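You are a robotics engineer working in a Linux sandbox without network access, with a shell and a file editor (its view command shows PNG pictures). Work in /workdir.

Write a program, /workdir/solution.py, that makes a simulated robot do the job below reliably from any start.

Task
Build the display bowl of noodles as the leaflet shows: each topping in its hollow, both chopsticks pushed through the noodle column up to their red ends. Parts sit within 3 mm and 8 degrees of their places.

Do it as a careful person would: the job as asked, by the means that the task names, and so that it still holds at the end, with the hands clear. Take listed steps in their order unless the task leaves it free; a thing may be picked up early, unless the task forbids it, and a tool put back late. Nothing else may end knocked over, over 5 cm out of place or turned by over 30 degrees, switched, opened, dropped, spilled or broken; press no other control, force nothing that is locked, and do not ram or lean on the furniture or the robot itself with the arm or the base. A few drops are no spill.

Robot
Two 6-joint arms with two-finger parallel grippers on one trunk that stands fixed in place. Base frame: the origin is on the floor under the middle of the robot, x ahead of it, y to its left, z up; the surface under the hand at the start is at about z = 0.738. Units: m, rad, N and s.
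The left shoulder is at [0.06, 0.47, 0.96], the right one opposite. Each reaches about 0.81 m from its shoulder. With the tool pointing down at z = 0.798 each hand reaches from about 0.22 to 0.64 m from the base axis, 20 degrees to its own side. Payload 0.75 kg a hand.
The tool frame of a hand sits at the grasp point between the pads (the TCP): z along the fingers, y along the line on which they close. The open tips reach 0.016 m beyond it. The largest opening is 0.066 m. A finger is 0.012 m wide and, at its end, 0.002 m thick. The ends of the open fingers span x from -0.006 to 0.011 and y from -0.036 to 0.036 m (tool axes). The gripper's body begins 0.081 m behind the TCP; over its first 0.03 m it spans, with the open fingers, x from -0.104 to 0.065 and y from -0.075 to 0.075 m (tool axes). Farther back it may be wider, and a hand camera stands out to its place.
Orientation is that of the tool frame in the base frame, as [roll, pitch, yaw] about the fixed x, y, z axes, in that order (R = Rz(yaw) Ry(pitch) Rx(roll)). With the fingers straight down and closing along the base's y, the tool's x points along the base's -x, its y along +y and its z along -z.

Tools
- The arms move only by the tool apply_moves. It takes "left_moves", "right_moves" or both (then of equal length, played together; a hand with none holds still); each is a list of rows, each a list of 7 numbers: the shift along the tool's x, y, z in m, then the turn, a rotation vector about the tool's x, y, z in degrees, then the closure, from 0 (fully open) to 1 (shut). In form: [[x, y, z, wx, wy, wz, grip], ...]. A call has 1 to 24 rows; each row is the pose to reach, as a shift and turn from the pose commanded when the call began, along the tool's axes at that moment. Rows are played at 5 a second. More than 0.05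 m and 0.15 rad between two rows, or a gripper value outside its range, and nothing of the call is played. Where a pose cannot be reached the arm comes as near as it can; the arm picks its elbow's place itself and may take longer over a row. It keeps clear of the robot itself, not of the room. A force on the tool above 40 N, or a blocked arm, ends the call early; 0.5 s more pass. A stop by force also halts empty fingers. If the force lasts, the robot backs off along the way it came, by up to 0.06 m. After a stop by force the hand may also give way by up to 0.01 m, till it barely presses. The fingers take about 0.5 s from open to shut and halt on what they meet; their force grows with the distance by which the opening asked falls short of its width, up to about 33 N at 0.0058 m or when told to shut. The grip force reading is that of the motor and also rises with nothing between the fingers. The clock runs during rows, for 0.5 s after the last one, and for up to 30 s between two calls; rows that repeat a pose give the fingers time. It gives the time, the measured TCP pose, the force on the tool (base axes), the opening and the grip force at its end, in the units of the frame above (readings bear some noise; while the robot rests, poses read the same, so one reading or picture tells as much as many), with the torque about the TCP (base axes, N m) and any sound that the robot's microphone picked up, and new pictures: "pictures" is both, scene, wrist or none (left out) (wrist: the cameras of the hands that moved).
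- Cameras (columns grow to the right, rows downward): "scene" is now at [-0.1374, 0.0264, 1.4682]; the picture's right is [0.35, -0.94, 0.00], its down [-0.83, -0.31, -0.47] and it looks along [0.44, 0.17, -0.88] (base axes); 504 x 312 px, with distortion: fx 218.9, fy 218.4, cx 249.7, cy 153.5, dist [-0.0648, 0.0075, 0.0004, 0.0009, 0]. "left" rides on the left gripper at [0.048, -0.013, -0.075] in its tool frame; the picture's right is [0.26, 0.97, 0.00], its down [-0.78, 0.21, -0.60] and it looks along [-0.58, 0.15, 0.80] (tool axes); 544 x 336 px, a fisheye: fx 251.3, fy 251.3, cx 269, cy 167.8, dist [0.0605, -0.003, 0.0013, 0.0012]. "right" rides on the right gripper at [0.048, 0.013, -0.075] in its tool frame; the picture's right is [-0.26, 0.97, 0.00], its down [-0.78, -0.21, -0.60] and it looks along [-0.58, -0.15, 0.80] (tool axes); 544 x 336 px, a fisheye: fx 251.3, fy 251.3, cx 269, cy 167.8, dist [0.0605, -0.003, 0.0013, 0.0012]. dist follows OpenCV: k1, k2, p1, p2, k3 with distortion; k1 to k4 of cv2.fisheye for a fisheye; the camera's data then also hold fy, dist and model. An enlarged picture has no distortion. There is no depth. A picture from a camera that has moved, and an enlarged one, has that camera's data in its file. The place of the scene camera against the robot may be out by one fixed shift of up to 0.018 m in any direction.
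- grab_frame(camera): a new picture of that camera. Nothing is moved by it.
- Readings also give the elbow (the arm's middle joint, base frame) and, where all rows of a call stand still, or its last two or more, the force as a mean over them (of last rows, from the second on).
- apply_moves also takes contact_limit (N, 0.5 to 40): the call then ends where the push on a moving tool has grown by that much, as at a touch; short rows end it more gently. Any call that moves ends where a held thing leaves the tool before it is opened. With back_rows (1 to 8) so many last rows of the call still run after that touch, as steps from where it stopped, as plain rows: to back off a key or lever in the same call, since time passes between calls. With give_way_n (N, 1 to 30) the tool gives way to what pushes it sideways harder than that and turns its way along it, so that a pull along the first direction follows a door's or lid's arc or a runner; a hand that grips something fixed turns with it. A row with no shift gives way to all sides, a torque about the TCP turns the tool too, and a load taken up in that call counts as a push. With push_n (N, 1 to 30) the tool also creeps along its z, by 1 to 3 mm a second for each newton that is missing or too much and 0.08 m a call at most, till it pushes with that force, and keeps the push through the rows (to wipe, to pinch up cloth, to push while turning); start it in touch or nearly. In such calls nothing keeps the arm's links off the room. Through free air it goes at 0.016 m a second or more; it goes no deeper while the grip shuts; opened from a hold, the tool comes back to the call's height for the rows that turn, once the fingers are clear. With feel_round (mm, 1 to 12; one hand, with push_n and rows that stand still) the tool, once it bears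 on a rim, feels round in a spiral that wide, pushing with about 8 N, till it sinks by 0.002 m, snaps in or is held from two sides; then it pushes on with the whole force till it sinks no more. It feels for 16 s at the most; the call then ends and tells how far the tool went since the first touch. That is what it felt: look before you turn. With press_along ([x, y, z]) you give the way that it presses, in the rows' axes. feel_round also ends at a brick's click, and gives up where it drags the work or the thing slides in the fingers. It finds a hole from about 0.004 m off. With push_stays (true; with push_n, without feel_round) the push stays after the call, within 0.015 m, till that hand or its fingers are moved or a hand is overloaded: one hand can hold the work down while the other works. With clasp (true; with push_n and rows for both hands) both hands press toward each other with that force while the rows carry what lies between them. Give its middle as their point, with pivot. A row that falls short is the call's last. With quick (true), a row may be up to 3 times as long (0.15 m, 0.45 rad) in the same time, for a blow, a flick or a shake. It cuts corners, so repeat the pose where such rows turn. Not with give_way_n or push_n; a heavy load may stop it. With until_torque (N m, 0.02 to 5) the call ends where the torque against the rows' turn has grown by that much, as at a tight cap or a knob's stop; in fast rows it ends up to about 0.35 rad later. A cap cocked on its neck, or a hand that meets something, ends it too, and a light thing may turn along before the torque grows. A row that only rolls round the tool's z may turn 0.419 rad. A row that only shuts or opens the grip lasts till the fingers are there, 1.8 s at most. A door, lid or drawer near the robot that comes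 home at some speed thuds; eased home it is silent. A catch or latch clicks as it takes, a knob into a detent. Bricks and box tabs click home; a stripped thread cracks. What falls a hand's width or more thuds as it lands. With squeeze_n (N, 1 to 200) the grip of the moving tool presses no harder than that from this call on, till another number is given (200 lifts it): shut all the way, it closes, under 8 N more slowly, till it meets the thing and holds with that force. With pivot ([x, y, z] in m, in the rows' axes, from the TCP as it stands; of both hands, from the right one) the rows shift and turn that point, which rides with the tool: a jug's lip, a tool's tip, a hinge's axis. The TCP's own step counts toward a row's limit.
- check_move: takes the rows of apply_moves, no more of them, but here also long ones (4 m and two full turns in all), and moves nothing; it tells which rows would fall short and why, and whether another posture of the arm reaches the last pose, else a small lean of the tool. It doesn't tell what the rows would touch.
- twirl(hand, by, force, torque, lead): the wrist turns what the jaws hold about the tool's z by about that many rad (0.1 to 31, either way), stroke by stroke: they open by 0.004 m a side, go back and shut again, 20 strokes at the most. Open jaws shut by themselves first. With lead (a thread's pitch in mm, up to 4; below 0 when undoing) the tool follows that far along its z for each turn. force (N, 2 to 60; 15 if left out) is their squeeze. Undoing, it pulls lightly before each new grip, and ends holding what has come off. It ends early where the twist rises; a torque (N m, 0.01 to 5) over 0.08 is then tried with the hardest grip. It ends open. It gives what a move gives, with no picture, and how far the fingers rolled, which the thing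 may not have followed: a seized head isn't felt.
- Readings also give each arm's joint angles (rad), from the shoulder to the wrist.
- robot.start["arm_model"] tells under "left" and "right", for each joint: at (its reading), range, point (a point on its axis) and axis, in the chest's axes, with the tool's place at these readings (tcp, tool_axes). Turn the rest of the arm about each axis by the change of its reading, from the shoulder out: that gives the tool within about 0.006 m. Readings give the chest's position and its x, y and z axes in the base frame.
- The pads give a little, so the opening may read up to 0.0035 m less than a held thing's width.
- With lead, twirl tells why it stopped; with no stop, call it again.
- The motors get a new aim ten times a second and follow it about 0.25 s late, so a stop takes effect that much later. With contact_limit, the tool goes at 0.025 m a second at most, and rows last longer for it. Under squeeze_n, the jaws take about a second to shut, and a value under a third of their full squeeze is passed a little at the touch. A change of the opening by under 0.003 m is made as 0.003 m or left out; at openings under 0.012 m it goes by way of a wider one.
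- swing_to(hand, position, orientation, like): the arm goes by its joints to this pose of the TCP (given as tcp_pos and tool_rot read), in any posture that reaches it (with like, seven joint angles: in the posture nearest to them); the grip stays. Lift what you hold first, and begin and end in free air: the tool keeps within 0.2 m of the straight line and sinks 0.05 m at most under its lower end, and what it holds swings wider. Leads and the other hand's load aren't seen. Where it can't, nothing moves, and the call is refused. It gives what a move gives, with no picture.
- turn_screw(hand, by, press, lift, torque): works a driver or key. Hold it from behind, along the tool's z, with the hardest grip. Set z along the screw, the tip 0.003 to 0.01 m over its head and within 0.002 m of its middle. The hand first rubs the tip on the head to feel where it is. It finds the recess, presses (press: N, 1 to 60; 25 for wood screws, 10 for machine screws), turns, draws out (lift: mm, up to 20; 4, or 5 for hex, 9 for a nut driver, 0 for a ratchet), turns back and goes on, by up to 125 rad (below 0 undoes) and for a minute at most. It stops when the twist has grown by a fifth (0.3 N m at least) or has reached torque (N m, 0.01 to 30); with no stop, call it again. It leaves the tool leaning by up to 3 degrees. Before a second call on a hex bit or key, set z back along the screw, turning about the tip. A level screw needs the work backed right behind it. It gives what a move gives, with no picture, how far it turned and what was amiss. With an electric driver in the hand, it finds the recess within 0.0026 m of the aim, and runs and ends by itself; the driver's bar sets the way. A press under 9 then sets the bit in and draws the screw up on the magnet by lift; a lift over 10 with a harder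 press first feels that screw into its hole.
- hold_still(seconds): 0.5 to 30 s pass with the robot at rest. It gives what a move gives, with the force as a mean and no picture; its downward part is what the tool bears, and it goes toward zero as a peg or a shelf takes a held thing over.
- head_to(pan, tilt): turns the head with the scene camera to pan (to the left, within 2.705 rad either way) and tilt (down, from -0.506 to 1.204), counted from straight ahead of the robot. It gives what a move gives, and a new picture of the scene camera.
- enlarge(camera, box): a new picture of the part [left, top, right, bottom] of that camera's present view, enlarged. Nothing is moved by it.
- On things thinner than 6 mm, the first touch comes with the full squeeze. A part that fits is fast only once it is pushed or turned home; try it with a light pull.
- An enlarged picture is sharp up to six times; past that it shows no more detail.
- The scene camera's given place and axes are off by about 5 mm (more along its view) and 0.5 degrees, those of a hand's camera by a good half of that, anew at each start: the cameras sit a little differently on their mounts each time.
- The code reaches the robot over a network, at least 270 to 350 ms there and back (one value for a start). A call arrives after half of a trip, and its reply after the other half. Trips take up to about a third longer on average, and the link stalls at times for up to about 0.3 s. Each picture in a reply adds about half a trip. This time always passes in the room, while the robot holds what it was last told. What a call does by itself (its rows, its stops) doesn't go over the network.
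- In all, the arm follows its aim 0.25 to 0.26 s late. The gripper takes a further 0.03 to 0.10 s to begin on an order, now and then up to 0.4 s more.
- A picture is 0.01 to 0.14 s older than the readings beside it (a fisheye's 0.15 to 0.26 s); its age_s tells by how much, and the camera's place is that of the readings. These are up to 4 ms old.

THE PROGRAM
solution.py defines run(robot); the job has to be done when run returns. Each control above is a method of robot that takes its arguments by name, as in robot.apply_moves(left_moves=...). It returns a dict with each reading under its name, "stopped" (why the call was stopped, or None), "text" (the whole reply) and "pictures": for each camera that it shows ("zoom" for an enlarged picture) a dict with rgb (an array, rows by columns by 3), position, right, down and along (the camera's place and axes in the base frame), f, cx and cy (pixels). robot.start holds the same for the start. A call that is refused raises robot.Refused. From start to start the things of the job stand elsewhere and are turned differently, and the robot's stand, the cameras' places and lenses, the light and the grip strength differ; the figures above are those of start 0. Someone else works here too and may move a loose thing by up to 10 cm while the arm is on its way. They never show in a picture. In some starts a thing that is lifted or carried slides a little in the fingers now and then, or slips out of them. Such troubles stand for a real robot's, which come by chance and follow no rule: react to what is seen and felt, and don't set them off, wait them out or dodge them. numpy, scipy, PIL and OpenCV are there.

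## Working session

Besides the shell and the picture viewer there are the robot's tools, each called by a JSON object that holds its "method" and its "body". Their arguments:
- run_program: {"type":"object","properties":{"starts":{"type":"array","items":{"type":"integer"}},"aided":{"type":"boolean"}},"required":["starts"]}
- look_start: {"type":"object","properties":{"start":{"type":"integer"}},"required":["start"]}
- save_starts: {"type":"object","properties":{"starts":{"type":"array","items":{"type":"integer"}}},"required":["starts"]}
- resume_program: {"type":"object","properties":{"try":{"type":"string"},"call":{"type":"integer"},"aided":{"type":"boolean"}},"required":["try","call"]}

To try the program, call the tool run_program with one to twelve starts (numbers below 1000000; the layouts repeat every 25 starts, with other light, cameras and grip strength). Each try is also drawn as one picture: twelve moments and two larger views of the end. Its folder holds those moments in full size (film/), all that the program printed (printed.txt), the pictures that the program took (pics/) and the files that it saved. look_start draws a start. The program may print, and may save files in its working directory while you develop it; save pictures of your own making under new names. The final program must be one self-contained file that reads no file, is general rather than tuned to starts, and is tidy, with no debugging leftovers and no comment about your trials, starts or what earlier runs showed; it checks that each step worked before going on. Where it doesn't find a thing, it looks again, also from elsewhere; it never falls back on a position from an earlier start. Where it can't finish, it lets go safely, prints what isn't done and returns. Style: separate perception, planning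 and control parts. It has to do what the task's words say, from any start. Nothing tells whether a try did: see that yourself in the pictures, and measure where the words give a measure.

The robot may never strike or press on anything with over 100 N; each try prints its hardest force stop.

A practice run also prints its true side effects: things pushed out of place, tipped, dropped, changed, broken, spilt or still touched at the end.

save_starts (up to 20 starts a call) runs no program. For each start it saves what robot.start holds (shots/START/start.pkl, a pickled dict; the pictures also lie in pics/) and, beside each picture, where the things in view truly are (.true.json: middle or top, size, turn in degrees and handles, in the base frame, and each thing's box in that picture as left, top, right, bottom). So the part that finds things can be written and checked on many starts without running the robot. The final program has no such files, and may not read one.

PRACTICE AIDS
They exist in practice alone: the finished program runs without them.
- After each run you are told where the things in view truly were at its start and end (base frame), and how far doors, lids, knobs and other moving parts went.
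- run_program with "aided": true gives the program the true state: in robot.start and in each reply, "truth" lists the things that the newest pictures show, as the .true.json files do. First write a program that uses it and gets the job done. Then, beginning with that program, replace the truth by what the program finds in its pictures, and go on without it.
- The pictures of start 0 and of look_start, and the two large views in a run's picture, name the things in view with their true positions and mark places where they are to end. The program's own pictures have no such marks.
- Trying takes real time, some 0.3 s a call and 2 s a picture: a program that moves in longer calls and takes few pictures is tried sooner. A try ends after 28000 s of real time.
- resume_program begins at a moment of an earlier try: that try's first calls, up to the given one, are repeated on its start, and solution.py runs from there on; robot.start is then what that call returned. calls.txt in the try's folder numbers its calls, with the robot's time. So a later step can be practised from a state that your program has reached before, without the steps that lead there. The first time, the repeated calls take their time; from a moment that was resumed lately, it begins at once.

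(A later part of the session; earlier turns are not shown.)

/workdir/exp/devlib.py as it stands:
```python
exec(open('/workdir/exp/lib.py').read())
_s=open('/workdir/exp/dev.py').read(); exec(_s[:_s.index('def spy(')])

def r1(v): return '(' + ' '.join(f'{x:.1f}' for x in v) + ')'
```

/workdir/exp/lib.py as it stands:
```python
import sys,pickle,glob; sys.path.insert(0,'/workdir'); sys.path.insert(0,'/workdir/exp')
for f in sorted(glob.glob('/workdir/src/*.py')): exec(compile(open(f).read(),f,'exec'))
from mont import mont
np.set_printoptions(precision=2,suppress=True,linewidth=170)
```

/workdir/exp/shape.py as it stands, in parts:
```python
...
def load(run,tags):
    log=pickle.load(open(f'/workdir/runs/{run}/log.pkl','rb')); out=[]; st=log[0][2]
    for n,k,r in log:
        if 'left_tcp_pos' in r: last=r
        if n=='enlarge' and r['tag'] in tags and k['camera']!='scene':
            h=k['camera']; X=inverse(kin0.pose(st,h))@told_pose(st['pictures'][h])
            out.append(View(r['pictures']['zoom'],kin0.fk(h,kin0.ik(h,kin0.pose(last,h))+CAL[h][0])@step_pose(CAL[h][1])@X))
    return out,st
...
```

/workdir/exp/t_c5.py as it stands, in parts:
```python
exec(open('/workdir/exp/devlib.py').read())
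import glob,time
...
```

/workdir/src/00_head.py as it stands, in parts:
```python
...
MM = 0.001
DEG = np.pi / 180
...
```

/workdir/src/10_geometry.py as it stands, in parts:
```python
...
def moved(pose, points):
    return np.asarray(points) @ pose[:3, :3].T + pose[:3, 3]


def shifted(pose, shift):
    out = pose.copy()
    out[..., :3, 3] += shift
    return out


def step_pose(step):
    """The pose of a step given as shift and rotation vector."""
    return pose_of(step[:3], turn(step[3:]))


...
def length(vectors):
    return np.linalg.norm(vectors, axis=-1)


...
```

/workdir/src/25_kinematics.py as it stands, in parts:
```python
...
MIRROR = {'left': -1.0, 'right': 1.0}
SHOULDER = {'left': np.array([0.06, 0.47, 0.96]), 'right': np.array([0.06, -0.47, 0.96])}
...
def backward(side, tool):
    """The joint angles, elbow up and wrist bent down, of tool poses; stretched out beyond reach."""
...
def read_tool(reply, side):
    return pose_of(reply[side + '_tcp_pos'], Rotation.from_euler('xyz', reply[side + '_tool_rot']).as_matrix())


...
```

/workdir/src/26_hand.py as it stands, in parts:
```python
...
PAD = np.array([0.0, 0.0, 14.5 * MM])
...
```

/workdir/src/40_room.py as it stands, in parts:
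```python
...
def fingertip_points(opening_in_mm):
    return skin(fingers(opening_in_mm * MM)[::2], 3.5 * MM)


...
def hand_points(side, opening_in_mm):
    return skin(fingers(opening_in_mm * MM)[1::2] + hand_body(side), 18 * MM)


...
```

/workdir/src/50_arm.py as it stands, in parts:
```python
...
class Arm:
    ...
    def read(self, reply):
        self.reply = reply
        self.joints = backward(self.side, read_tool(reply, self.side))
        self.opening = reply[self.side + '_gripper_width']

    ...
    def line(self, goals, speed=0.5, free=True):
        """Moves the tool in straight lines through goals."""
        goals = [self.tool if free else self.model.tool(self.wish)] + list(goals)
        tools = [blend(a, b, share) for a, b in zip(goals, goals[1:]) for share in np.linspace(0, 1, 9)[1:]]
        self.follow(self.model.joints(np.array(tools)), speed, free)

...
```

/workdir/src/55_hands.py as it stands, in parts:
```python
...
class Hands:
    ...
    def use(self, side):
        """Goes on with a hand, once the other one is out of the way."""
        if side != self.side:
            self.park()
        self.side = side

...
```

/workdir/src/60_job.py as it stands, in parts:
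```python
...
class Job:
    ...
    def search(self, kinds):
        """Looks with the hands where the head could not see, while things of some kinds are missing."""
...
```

{"method": "run_program", "body": {"starts": [5], "aided": true}}

```text
start 5: the program ran to its end; ended at 99 s after 262 calls; force stops 0; side effects: none; picture: runs/025_start5/film.png
truly, at the start (base frame, m): red display bowl middle [0.469, -0.035, 0.778], turned -98.0 degrees; plastic pork slice middle [0.27, 0.151, 0.744], turned 79.0 degrees; plastic pork slice middle [0.414, 0.45, 0.744], turned 25.0 degrees; plastic pork slice middle [0.368, 0.259, 0.744], turned 129.0 degrees; plastic egg half middle [0.257, 0.084, 0.745], turned -171.0 degrees; plastic egg half middle [0.578, 0.338, 0.745], turned -80.0 degrees; plastic fish cake middle [0.621, 0.133, 0.744], turned -101.0 degrees; plastic fish cake middle [0.639, 0.257, 0.744], turned -87.0 degrees; plastic mushroom middle [0.374, 0.178, 0.746], turned 162.0 degrees; plastic sweetcorn heap middle [0.364, -0.374, 0.744], turned -163.0 degrees; plastic butter cube middle [0.281, -0.401, 0.744], turned 58.0 degrees; plastic spring onion heap middle [0.29, -0.215, 0.744], turned -110.0 degrees; plastic bamboo shoot middle [0.223, -0.214, 0.744], turned 135.0 degrees; plastic bamboo shoot middle [0.235, -0.327, 0.744], turned -43.0 degrees; plastic seaweed sheet middle [0.464, 0.191, 0.774], turned -110.0 degrees; plastic seaweed sheet middle [0.492, 0.266, 0.774], turned -110.0 degrees
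truly, at the end (base frame, m): red display bowl middle [0.469, -0.035, 0.778], turned -98.0 degrees; plastic pork slice middle [0.27, 0.151, 0.744], turned 79.0 degrees; plastic pork slice middle [0.414, 0.45, 0.744], turned 25.0 degrees; plastic pork slice middle [0.368, 0.259, 0.744], turned 129.0 degrees; plastic egg half middle [0.257, 0.084, 0.745], turned -171.0 degrees; plastic egg half middle [0.578, 0.338, 0.745], turned -80.0 degrees; plastic fish cake middle [0.621, 0.133, 0.744], turned -101.0 degrees; plastic fish cake middle [0.639, 0.257, 0.744], turned -87.0 degrees; plastic mushroom middle [0.374, 0.178, 0.746], turned 162.0 degrees; plastic sweetcorn heap middle [0.364, -0.374, 0.744], turned -163.0 degrees; plastic butter cube middle [0.281, -0.401, 0.744], turned 58.0 degrees; plastic spring onion heap middle [0.29, -0.215, 0.744], turned -110.0 degrees; plastic bamboo shoot middle [0.223, -0.214, 0.744], turned 135.0 degrees; plastic bamboo shoot middle [0.235, -0.327, 0.744], turned -43.0 degrees; plastic seaweed sheet middle [0.464, 0.191, 0.774], turned -110.0 degrees; plastic seaweed sheet middle [0.492, 0.266, 0.774], turned -110.0 degrees
 calls 262 t 4.8 real 112
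```

```bash
cd /workdir && cat > exp/t_body.py <<'E'
exec(open('/workdir/exp/devlib.py').read())
import re,collections
D=pickle.load(open('runs/025_start5/probe.pkl','rb'))
print(collections.Counter(re.sub(r'[-\d.]+','#',t)[:110] for _,_,t in D).most_common(8))
rows=[]
for side,Ts,t in D:
    m=re.search(r"\(row 2: the arm would meet the robot's body; short by ([\d.]+) m and ([\d.]+) rad",t)
    if m and float(m[2])<.02:
        T=shifted(Ts[1],[float(m[1]),0,0]); rows.append((side,T))
print(len(rows))
import matplotlib; matplotlib.use('Agg')
E
python3 exp/t_body.py 2>&1 | tail -5; cat > exp/t_body2.py <<'E'
exec(open('/workdir/exp/t_body.py').read().split('import matplotlib')[0])
im=np.full((900,1500,3),255,np.uint8)
for side,T in rows:
    P=moved(T,np.vstack([hand_points(side,33),fingertip_points(33)[::4]])); P[:,1]*=-MIRROR[side]
    for p in P:
        k=0 if p[1]<.25 else 1 if p[1]<.38 else 2
        cv2.circle(im,(int(k*500+(p[0]-.08)*2000),int((1.15-p[2])*2000)),1,(0,0,0),-1) if p[0]<.32 else 0
for k in range(3):
  for x in (.15,.2,.25): cv2.line(im,(int(k*500+(x-.08)*2000),0),(int(k*500+(x-.08)*2000),900),(0,0,255))
for z in (.8,.85,.9,.95,1): cv2.line(im,(0,int((1.15-z)*2000)),(1500,int((1.15-z)*2000)),(0,0,255))
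cv2.imwrite('/tmp/a.png',im)
E
python3 exp/t_body2.py >/dev/null
```

```text
Traceback (most recent call last):
  File "/workdir/exp/t_body.py", line 11, in <module>
    import matplotlib; matplotlib.use('Agg')
    ^^^^^^^^^^^^^^^^^
ModuleNotFoundError: No module named 'matplotlib'
```

View /tmp/a.png

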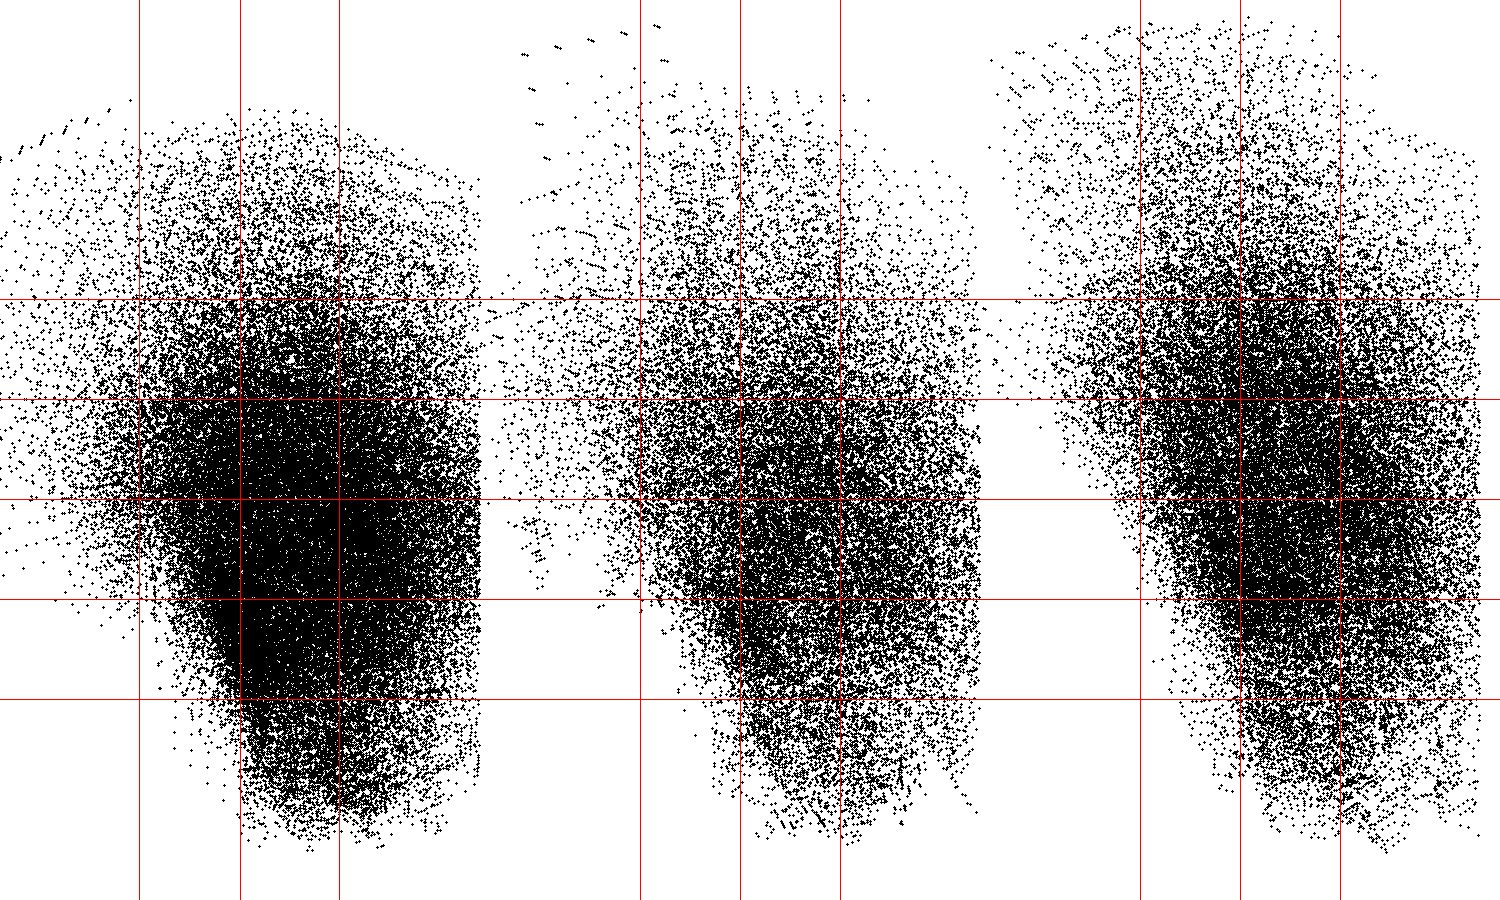

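```bash
cd /workdir && cat > exp/t_body2.py <<'E'
exec(open('/workdir/exp/t_body.py').read().split('import matplotlib')[0])
for side,T in sorted(rows,key=lambda r:r[1][2,3]):
    y=T[1,3]*-MIRROR[side]
    if y<.22 and side=='right': print(f'z {T[2,3]:.3f} y {y:5.2f} x {T[0,3]:.3f} axis {T[:3,2]} tx {T[0,0]:5.2f} ty {T[0,1]:5.2f}')
E
python3 exp/t_body2.py | awk 'NR<3||NR%2==0' | cut -c1-900
```

```text
[("right hand would fall short: row # (row #: the arm would meet the robot's body; short by # m and # rad; no cle", 159), ("left hand would fall short: row # (row #: the arm would meet the robot's body; short by # m and # rad; no clea", 56), ('every row is in reach', 31), ('right hand would fall short: row # (row #: joint # at its end (# is at the shoulder); short by # m and # rad; ', 7), ('right hand would fall short: row #, # (row #: joint # at its end (# is at the shoulder); short by # m and # ra', 4), ("right hand would fall short: row # (row #: the arm would meet the robot's body; short by # m and # rad; anothe", 1), ("right hand would fall short: row # (row #: the arm can't take that pose from this posture; short by # m and # ", 1), ('left hand would fall short: row #, # (row #: joint # at its end (# is at the shoulder); short by # m and # rad', 1)]
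216
z 0.747 y  0.07 x 0.244 axis [-0.12  0.08 -0.99] tx -0.22 ty -0.97
z 0.750 y  0.17 x 0.241 axis [ 0.08  0.3  -0.95] tx  0.86 ty -0.50
z 0.754 y  0.05 x 0.223 axis [-0.36  0.36 -0.86] tx -0.55 ty -0.76
z 0.762 y  0.14 x 0.235 axis [-0.17 -0.36 -0.92] tx -0.18 ty -0.97
z 0.764 y  0.11 x 0.264 axis [ 0.13 -0.6  -0.79] tx -0.36 ty -0.92
z 0.765 y  0.14 x 0.270 axis [ 0.4   0.26 -0.88] tx -0.91 ty -0.11
z 0.766 y  0.19 x 0.270 axis [ 0.23 -0.09 -0.97] tx  0.01 ty -0.97
z 0.773 y  0.18 x 0.229 axis [ 0.01 -0.25 -0.97] tx -0.99 ty  0.16
z 0.780 y -0.06 x 0.277 axis [ 0.51  0.31 -0.81] tx -0.74 ty -0.45
z 0.782 y  0.15 x 0.242 axis [ 0.1  -0.11 -0.99] tx  0.01 ty  1.00
z 0.784 y  0.19 x 0.206 axis [-0.55 -0.07 -0.84] tx  0.67 ty -0.51
z 0.788 y  0.18 x 0.220 axis [-0.26 -0.16 -0.95] tx -0.62 ty  0.74
z 0.790 y  0.14 x 0.231 axis [-0.05 -0.59 -0.8 ] tx -0.83 ty -0.56
z 0.800 y  0.13 x 0.226 axis [-0.22  0.44 -0.87] tx -0.25 ty  0.94
z 0.802 y  0.17 x 0.225 axis [-0.19  0.27 -0.94] tx -0.51 ty  0.84
z 0.805 y -0.01 x 0.248 axis [ 0.27  0.26 -0.93] tx  0.75 ty -0.61
z 0.806 y  0.10 x 0.226 axis [-0.2   0.21 -0.96] tx  0.19 ty  0.96
z 0.810 y  0.19 x 0.208 axis [-0.27 -0.21 -0.94] tx -0.86 ty -0.43
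z 0.811 y  0.19 x 0.217 axis [-0.5  -0.09 -0.86] tx -0.33 ty -0.80
z 0.816 y  0.10 x 0.208 axis [-0.05 -0.25 -0.97] tx  0.87 ty -0.50
z 0.818 y  0.17 x 0.202 axis [-0.09 -0.18 -0.98] tx -0.97 ty -0.22
z 0.819 y  0.04 x 0.233 axis [ 0.07 -0.25 -0.97] tx  0.06 ty -1.00
z 0.820 y  0.14 x 0.219 axis [-0.23  0.03 -0.97] tx -0.49 ty -0.84
z 0.825 y -0.03 x 0.216 axis [-0.05  0.01 -1.  ] tx -0.82 ty  0.57
z 0.829 y  0.21 x 0.229 axis [ 0.14 -0.38 -0.91] tx -0.08 ty -0.99
z 0.829 y  0.12 x 0.248 axis [ 0.43 -0.25 -0.87] tx  0.04 ty -0.90
z 0.831 y  0.06 x 0.216 axis [ 0.12 -0.08 -0.99] tx -0.81 ty -0.58
z 0.832 y  0.14 x 0.212 axis [-0.53  0.2  -0.82] tx -0.05 ty  0.84
z 0.840 y  0.01 x 0.213 axis [-0.35  0.11 -0.93] tx  0.22 ty -0.91
z 0.845 y  0.03 x 0.223 axis [ 0.36  0.02 -0.93] tx -0.41 ty -0.84
z 0.854 y  0.22 x 0.209 axis [-0.1  -0.34 -0.93] tx -0.79 ty -0.61
z 0.860 y  0.17 x 0.159 axis [-0.37 -0.14 -0.92] tx -0.42 ty  0.83
z 0.868 y  0.11 x 0.251 axis [ 0.87 -0.15 -0.47] tx -0.30 ty -0.39
```

```bash
cd /workdir && cat > exp/t_body2.py <<'E'
exec(open('/workdir/exp/t_body.py').read().split('import matplotlib')[0])
Ts=np.array([T if s=='left' else np.diag([1,-1,1,1])@T@np.diag([1,-1,1,1]) for s,T in rows])
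free=np.array([T[1] for s,T,t in D if 'every' in t])
def dist(p,Ts,n):
    z0=p[0]; S=p[1:1+3*n].reshape(n,3); x0=.17
    C=np.array([[0,sg*a,z] for a,z,r in S for sg in(1,-1)]); r=np.repeat(S[:,2],2)
    P=C@np.swapaxes(Ts[:,:3,:3],1,2)+Ts[:,None,:3,3]
    d=np.stack([P[...,0]-x0,P[...,2]-z0],-1); d=length(np.maximum(d,0))+np.minimum(d.max(-1),0)
    return (d-r).min(1)
sel=Ts[:,1,3]<.25
rng=np.random.default_rng(0)
for n in (2,3,4):
  best=None
  for k in range(40):
    p0=np.r_[rng.uniform(.8,.88),np.c_[rng.uniform(0,.04,n),np.linspace(0,-.12,n)+rng.normal(0,.02,n),rng.uniform(.02,.05,n)].ravel()]
    r=least_squares(lambda p:np.r_[dist(p,Ts[sel],n),np.minimum(dist(p,free,n),0)],p0,loss='soft_l1',f_scale=.003)
    if best is None or r.cost<best.cost: best=r
  print(n,best.x*1e3,np.percentile(dist(best.x,Ts[sel],n)*1e3,[0,10,50,90,100]))
d=dist(best.x,Ts,n)
for T,e in sorted(zip(Ts,d),key=lambda a:-a[1])[:45]: print(f'{e*1e3:.0f}',T[:3,3]*1e3,T[:3,2],backward('left',T)[1:3], end='\n')
E
python3 exp/t_body2.py | tail -n +3
```

```text
2 [832.31  31.38  -7.94  28.11  21.91 -86.56  60.8 ] [-8.68 -5.36  0.19  4.74 38.96]
3 [831.12  31.67 -46.37  41.02  28.3   -4.97  27.37  24.75 -90.53  58.91] [-7.48 -3.52  0.02  3.5  38.22]
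4 [830.91  28.21  -4.45  27.2   28.76 -48.86  44.48   0.   -88.3   64.85  40.   -91.45  46.58] [-5.95 -3.14  0.03  3.41 41.24]
58 [340.   328.1  825.51] [ 0.7   0.1  -0.71] [0.16 2.61]
55 [339.   325.03 839.51] [ 0.77  0.03 -0.64] [0.12 2.68]
46 [205.   442.04 892.97] [ 0.36 -0.09 -0.93] [-0.93  2.87]
42 [324.   496.24 751.14] [ 0.47  0.15 -0.87] [0.33 2.76]
41 [319.    39.21 772.22] [ 0.43  0.22 -0.88] [0.82 1.36]
40 [199.   479.23 896.61] [-0.01 -0.18 -0.98] [-0.57  2.67]
39 [268.   388.52 776.37] [-0.05  0.56 -0.83] [0.39 2.33]
38 [171.   507.17 893.9 ] [-0.01 -0.07 -1.  ] [-0.68  2.73]
36 [213.   519.55 881.15] [ 0.4  -0.29 -0.87] [-0.52  2.8 ]
36 [174.   382.09 895.54] [ 0.21  0.04 -0.98] [-0.69  2.74]
34 [240.   455.54 878.62] [ 0.46  0.15 -0.87] [-0.69  2.89]
34 [161.   385.1  893.66] [ 0.18 -0.26 -0.95] [-0.95  2.86]
34 [159.   545.78 893.18] [-0.14 -0.3  -0.94] [-0.37  2.59]
30 [281.   527.23 807.25] [ 0.31  0.17 -0.93] [-0.1   2.79]
30 [238.   411.86 873.34] [ 0.43 -0.23 -0.87] [-0.7   2.91]
30 [198.   502.68 878.26] [-0.09  0.12 -0.99] [-0.48  2.69]
28 [215.   411.42 886.87] [ 0.27 -0.14 -0.95] [-0.73  2.81]
28 [210.   489.83 879.91] [-0.05  0.15 -0.99] [-0.46  2.67]
27 [213.   514.18 870.93] [ 0.2  -0.3  -0.93] [-0.42  2.73]
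25 [267.   468.77 863.25] [ 0.42 -0.65 -0.63] [-0.02  2.73]
24 [250.   514.85 849.56] [ 0.27  0.2  -0.94] [-0.42  2.82]
23 [261.   407.93 763.44] [-0.05  0.59 -0.81] [0.43 2.38]
22 [210.   531.74 855.3 ] [ 0.05  0.5  -0.87] [-0.33  2.8 ]
22 [168.   380.47 874.28] [ 0.06 -0.22 -0.97] [-0.7   2.83]
21 [208.  544.6 857.6] [ 0.1   0.35 -0.93] [-0.48  2.82]
21 [217.   476.51 874.53] [ 0.12  0.15 -0.98] [-0.56  2.76]
20 [207.   526.75 863.23] [-0.2   0.46 -0.86] [-0.2   2.65]
20 [236.   393.52 837.53] [ 0.28 -0.09 -0.96] [-0.38  2.84]
19 [244.   525.13 845.17] [ 0.26 -0.07 -0.96] [-0.36  2.77]
18 [294.   368.19 780.44] [ 0.35  0.54 -0.77] [0.38 2.42]
17 [196.   387.36 866.07] [-0.08  0.11 -0.99] [-0.32  2.62]
15 [209.   519.45 851.07] [-0.45 -0.15 -0.88] [0.01 2.45]
14 [309.   433.96 797.22] [ 0.72 -0.24 -0.65] [0.34 2.97]
13 [256.   528.33 816.  ] [ 0.21  0.14 -0.97] [-0.19  2.79]
13 [220.   434.31 865.26] [ 0.14  0.42 -0.9 ] [-0.28  2.68]
13 [204.   529.12 854.24] [-0.32 -0.08 -0.94] [-0.13  2.54]
12 [232.   502.42 841.46] [ 0.18 -0.8  -0.58] [0.24 2.54]
10 [248.   297.53 750.25] [ 0.04  0.17 -0.98] [0.34 2.4 ]
9 [197.   362.68 861.99] [-0.08 -0.34 -0.94] [-0.38  2.73]
9 [235.   493.24 824.85] [ 0.16  0.23 -0.96] [-0.27  2.82]
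8 [256.   275.98 758.05] [ 0.16 -0.23 -0.96] [0.25 2.59]
8 [236.   415.04 748.33] [-0.08 -0.06 -1.  ] [0.23 2.68]
8 [193.   417.75 849.1 ] [-0.12  0.57 -0.81] [-0.    2.55]
8 [251.   235.44 762.96] [ 0.11  0.33 -0.94] [0.45 2.13]
8 [219.   412.65 838.8 ] [ 0.12 -0.26 -0.96] [-0.38  2.83]
```

```bash
cd /workdir && cat > exp/t_body2.py <<'E'
exec(open('/workdir/exp/t_body.py').read().split('import matplotlib')[0])
mir=lambda s,T:T if s=='left' else np.diag([1,-1,1,1])@T@np.diag([1,-1,1,1])
Ts=np.array([mir(s,T) for s,T in rows]); free=np.array([mir(s,T[1]) for s,T,t in D if 'every' in t])
def dist(p,Ts,parts=False):
    S=np.array([[30,-5,p[0]],[30,-48,p[1]],[p[6],-90,p[2]],[0,-150,p[3]],[0,-200,p[7]]])*MM
    C=np.array([[0,sg*a,z] for a,z,r in S for sg in(1,-1)]); r=np.repeat(S[:,2],2)
    P=C@np.swapaxes(Ts[:,:3,:3],1,2)+Ts[:,None,:3,3]
    d=length(np.maximum(P[...,::2]-[.17,.831],0))
    e=length(np.maximum(np.stack([length(P[...,:2]-SHOULDER['left'][:2])-p[4]*MM,P[...,2]-p[5]*MM],-1),0))
    return (np.minimum(d,e)-r).min(1)
rng=np.random.default_rng(0); best=None
for k in range(30):
    r=least_squares(lambda p:np.r_[dist(p,Ts),np.minimum(dist(p,free),0)],[27,43,59,rng.uniform(30,70),rng.uniform(40,110),rng.uniform(880,1100),25,rng.uniform(30,70)],loss='soft_l1',f_scale=.003)
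    if best is None or r.cost<best.cost: best=r
d=dist(best.x,Ts); print(best.x,np.percentile(d*1e3,[0,5,25,50,75,90,95,100]))
for T,e in sorted(zip(Ts,d),key=lambda a:-a[1])[:14]: print(f'{e*1e3:.0f}',T[:3,3]*1e3,T[:3,2],backward('left',T)[1:3], end='\n')
E
python3 exp/t_body2.py | tail -n +3; python3 - <<'E'
import json,glob,numpy as np
out=[]
for s in range(20):
    th={}
    for f in glob.glob(f'/workdir/shots/{s}/pics/*.true.json'):
        j=json.load(open(f)); j=j if isinstance(j,list) else j.get('things',j)
        for t in j:
            p=t.get('middle') or t.get('top'); th[(t['name'],tuple(p))]=1
    near=sorted((p[0],p[1],n[8:14]) for n,p in th if p[0]<.26); bowl=[p for n,p in th if 'bowl' in n]
    print(s,bowl[:1],near)
E
```

```text
[ 26.33  43.18  63.    47.08 101.19 887.37  20.82  58.99] [-18.93  -6.53  -2.34  -0.05   2.31   4.25   8.35  52.51]
53 [340.   328.1  825.51] [ 0.7   0.1  -0.71] [0.16 2.61]
48 [339.   325.03 839.51] [ 0.77  0.03 -0.64] [0.12 2.68]
37 [319.    39.21 772.22] [ 0.43  0.22 -0.88] [0.82 1.36]
32 [268.   388.52 776.37] [-0.05  0.56 -0.83] [0.39 2.33]
21 [281.   527.23 807.25] [ 0.31  0.17 -0.93] [-0.1   2.79]
19 [324.   496.24 751.14] [ 0.47  0.15 -0.87] [0.33 2.76]
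18 [261.   407.93 763.44] [-0.05  0.59 -0.81] [0.43 2.38]
16 [294.   368.19 780.44] [ 0.35  0.54 -0.77] [0.38 2.42]
13 [205.   442.04 892.97] [ 0.36 -0.09 -0.93] [-0.93  2.87]
10 [236.   393.52 837.53] [ 0.28 -0.09 -0.96] [-0.38  2.84]
9 [251.   235.44 762.96] [ 0.11  0.33 -0.94] [0.45 2.13]
8 [248.   297.53 750.25] [ 0.04  0.17 -0.98] [0.34 2.4 ]
8 [232.   502.42 841.46] [ 0.18 -0.8  -0.58] [0.24 2.54]
7 [236.   415.04 748.33] [-0.08 -0.06 -1.  ] [0.23 2.68]Traceback (most recent call last):
  File "<stdin>", line 8, in <module>
TypeError: 'NoneType' object is not iterable
```

```bash
cd /workdir && python3 - <<'E'
import json,glob,numpy as np
for s in range(20):
    th={}
    for f in glob.glob(f'/workdir/shots/{s}/pics/*.true.json'):
        j=json.load(open(f)); j=j if isinstance(j,list) else j.get('things',j)
        for t in j:
            p=[v for k,v in t.items() if isinstance(v,list) and len(v)==3][0]; th[(t['name'],tuple(p))]=1
    near=sorted((p[0],p[1],n[8:14]) for n,p in th if p[0]<.26); bowl=[p for n,p in th if 'bowl' in n]
    print(s,bowl[:1],near)
E
```

```text
0 [(0.474, 0.082, 0.78)] [(0.213, -0.284, 'butter'), (0.241, -0.057, 'sweetc'), (0.252, 0.111, 'bamboo')]
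1 [(0.474, 0.094, 0.782)] []
2 [(0.44, 0.017, 0.786)] []
3 [(0.566, -0.005, 0.775)] []
4 [(0.487, 0.05, 0.788)] []
5 [(0.469, -0.035, 0.778)] [(0.223, -0.214, 'bamboo'), (0.235, -0.327, 'bamboo'), (0.257, 0.084, 'egg ha')]
6 [(0.49, -0.018, 0.775)] []
7 [(0.395, 0.059, 0.78)] [(0.239, 0.332, 'fish c'), (0.248, -0.24, 'spring')]
8 [(0.428, 0.11, 0.773)] []
9 [(0.505, -0.008, 0.79)] []
10 [(0.506, 0.027, 0.774)] []
11 [(0.398, 0.034, 0.781)] [(0.251, 0.429, 'fish c')]
12 [(0.529, -0.019, 0.781)] []
13 [(0.576, -0.166, 0.778)] []
14 [(0.423, 0.007, 0.786)] []
15 [(0.444, -0.116, 0.786)] []
16 [(0.496, -0.043, 0.787)] []
17 [(0.442, 0.088, 0.782)] [(0.252, 0.076, 'bamboo')]
18 [(0.502, -0.007, 0.786)] []
19 [(0.415, 0.16, 0.78)] [(0.216, 0.222, 'fish c'), (0.222, 0.148, 'sweetc'), (0.225, 0.516, 'pork s'), (0.236, 0.38, 'pork s'), (0.244, 0.653, 'pork s'), (0.247, -0.065, 'bamboo')]
```

```bash
cd /workdir && cat > /tmp/t.py <<'E'
exec(open('/workdir/exp/devlib.py').read())
L=pickle.load(open('runs/024_start5/log.pkl','rb'))
for n in (62,82,95):
    T=read_tool(L[n-2][3],'left'); R=np.array(L[n-1][2]['left_moves'])
    print(n,[tuple(np.round((moved(T@step_pose(r[:6]*[1,1,1,DEG,DEG,DEG]),PAD)-moved(T,PAD))*1e3).astype(int).tolist()) for r in R], (moved(read_tool(L[n-1][3],'left'),PAD)-moved(T,PAD))*1e3, L[n-1][3].get('sound'))
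print(L[61][3]['text'])
E
python3 /tmp/t.py
```

```text
62 [(4, -4, 21), (21, 11, 23), (39, 28, 35), (58, 47, 43), (77, 67, 43), (91, 92, 31), (106, 116, 30), (123, 139, 39), (134, 165, 39), (137, 187, 27), (140, 196, 21)] [117.43 135.4   31.7 ] None
82 [(4, -8, 26), (17, 7, 25), (33, 22, 25), (48, 38, 27), (61, 56, 42), (75, 72, 44), (88, 90, 44), (99, 108, 44), (109, 126, 43), (118, 145, 43), (126, 164, 43), (132, 184, 38), (138, 203, 38), (142, 223, 38), (146, 242, 38), (143, 259, 20), (148, 265, 28)] [145.22 261.87  22.49] None
95 [(4, -3, 23), (2, 7, 38), (0, 34, 38), (-5, 63, 37), (-13, 91, 36), (-23, 118, 35), (-36, 144, 35), (-47, 161, 26), (-53, 171, 25)] [-55.15 168.36  19.7 ] None
time: 154.6
left_tcp_pos: [0.3911, 0.2924, 0.7894]
left_tool_rot: [-3.138, 0.016, -1.419]
left_force: [1.4, -1.9, 1.8]
left_moment: [0.17, 0.34, 0.04]
left_gripper_width: 0.0
left_grasp_force: 18.0
left_joint angles: [0.501, 0.414, 0.0, 1.99, -0.021, 0.744, 2.238]
left_elbow: [0.213, 0.3861, 1.2111]
right_tcp_pos: [0.2429, -0.5514, 1.047]
right_tool_rot: [-3.131, -0.037, 3.093]
right_force: [1.4, -1.0, 0.1]
right_moment: [-0.16, -0.1, 0.02]
right_gripper_width: 0.066
right_grasp_force: 0.0
right_joint angles: [-0.396, -0.506, 0.0, 2.093, -0.023, 1.587, -0.349]
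right_elbow: [-0.0259, -0.4341, 1.2512]
left joints allow a turn about the tool's z of: [5.236, -0.698]
chest position: [0.0, 0.0, 0.96]
chest axes: [[1.0, 0.0, 0.0], [0.0, 1.0, 0.0], [0.0, 0.0, 1.0]]
head pan, tilt: [-0.002, 0.85]
stopped in row 8 (left hand): the held thing left the tool; the commanded pose is now the measured one
```

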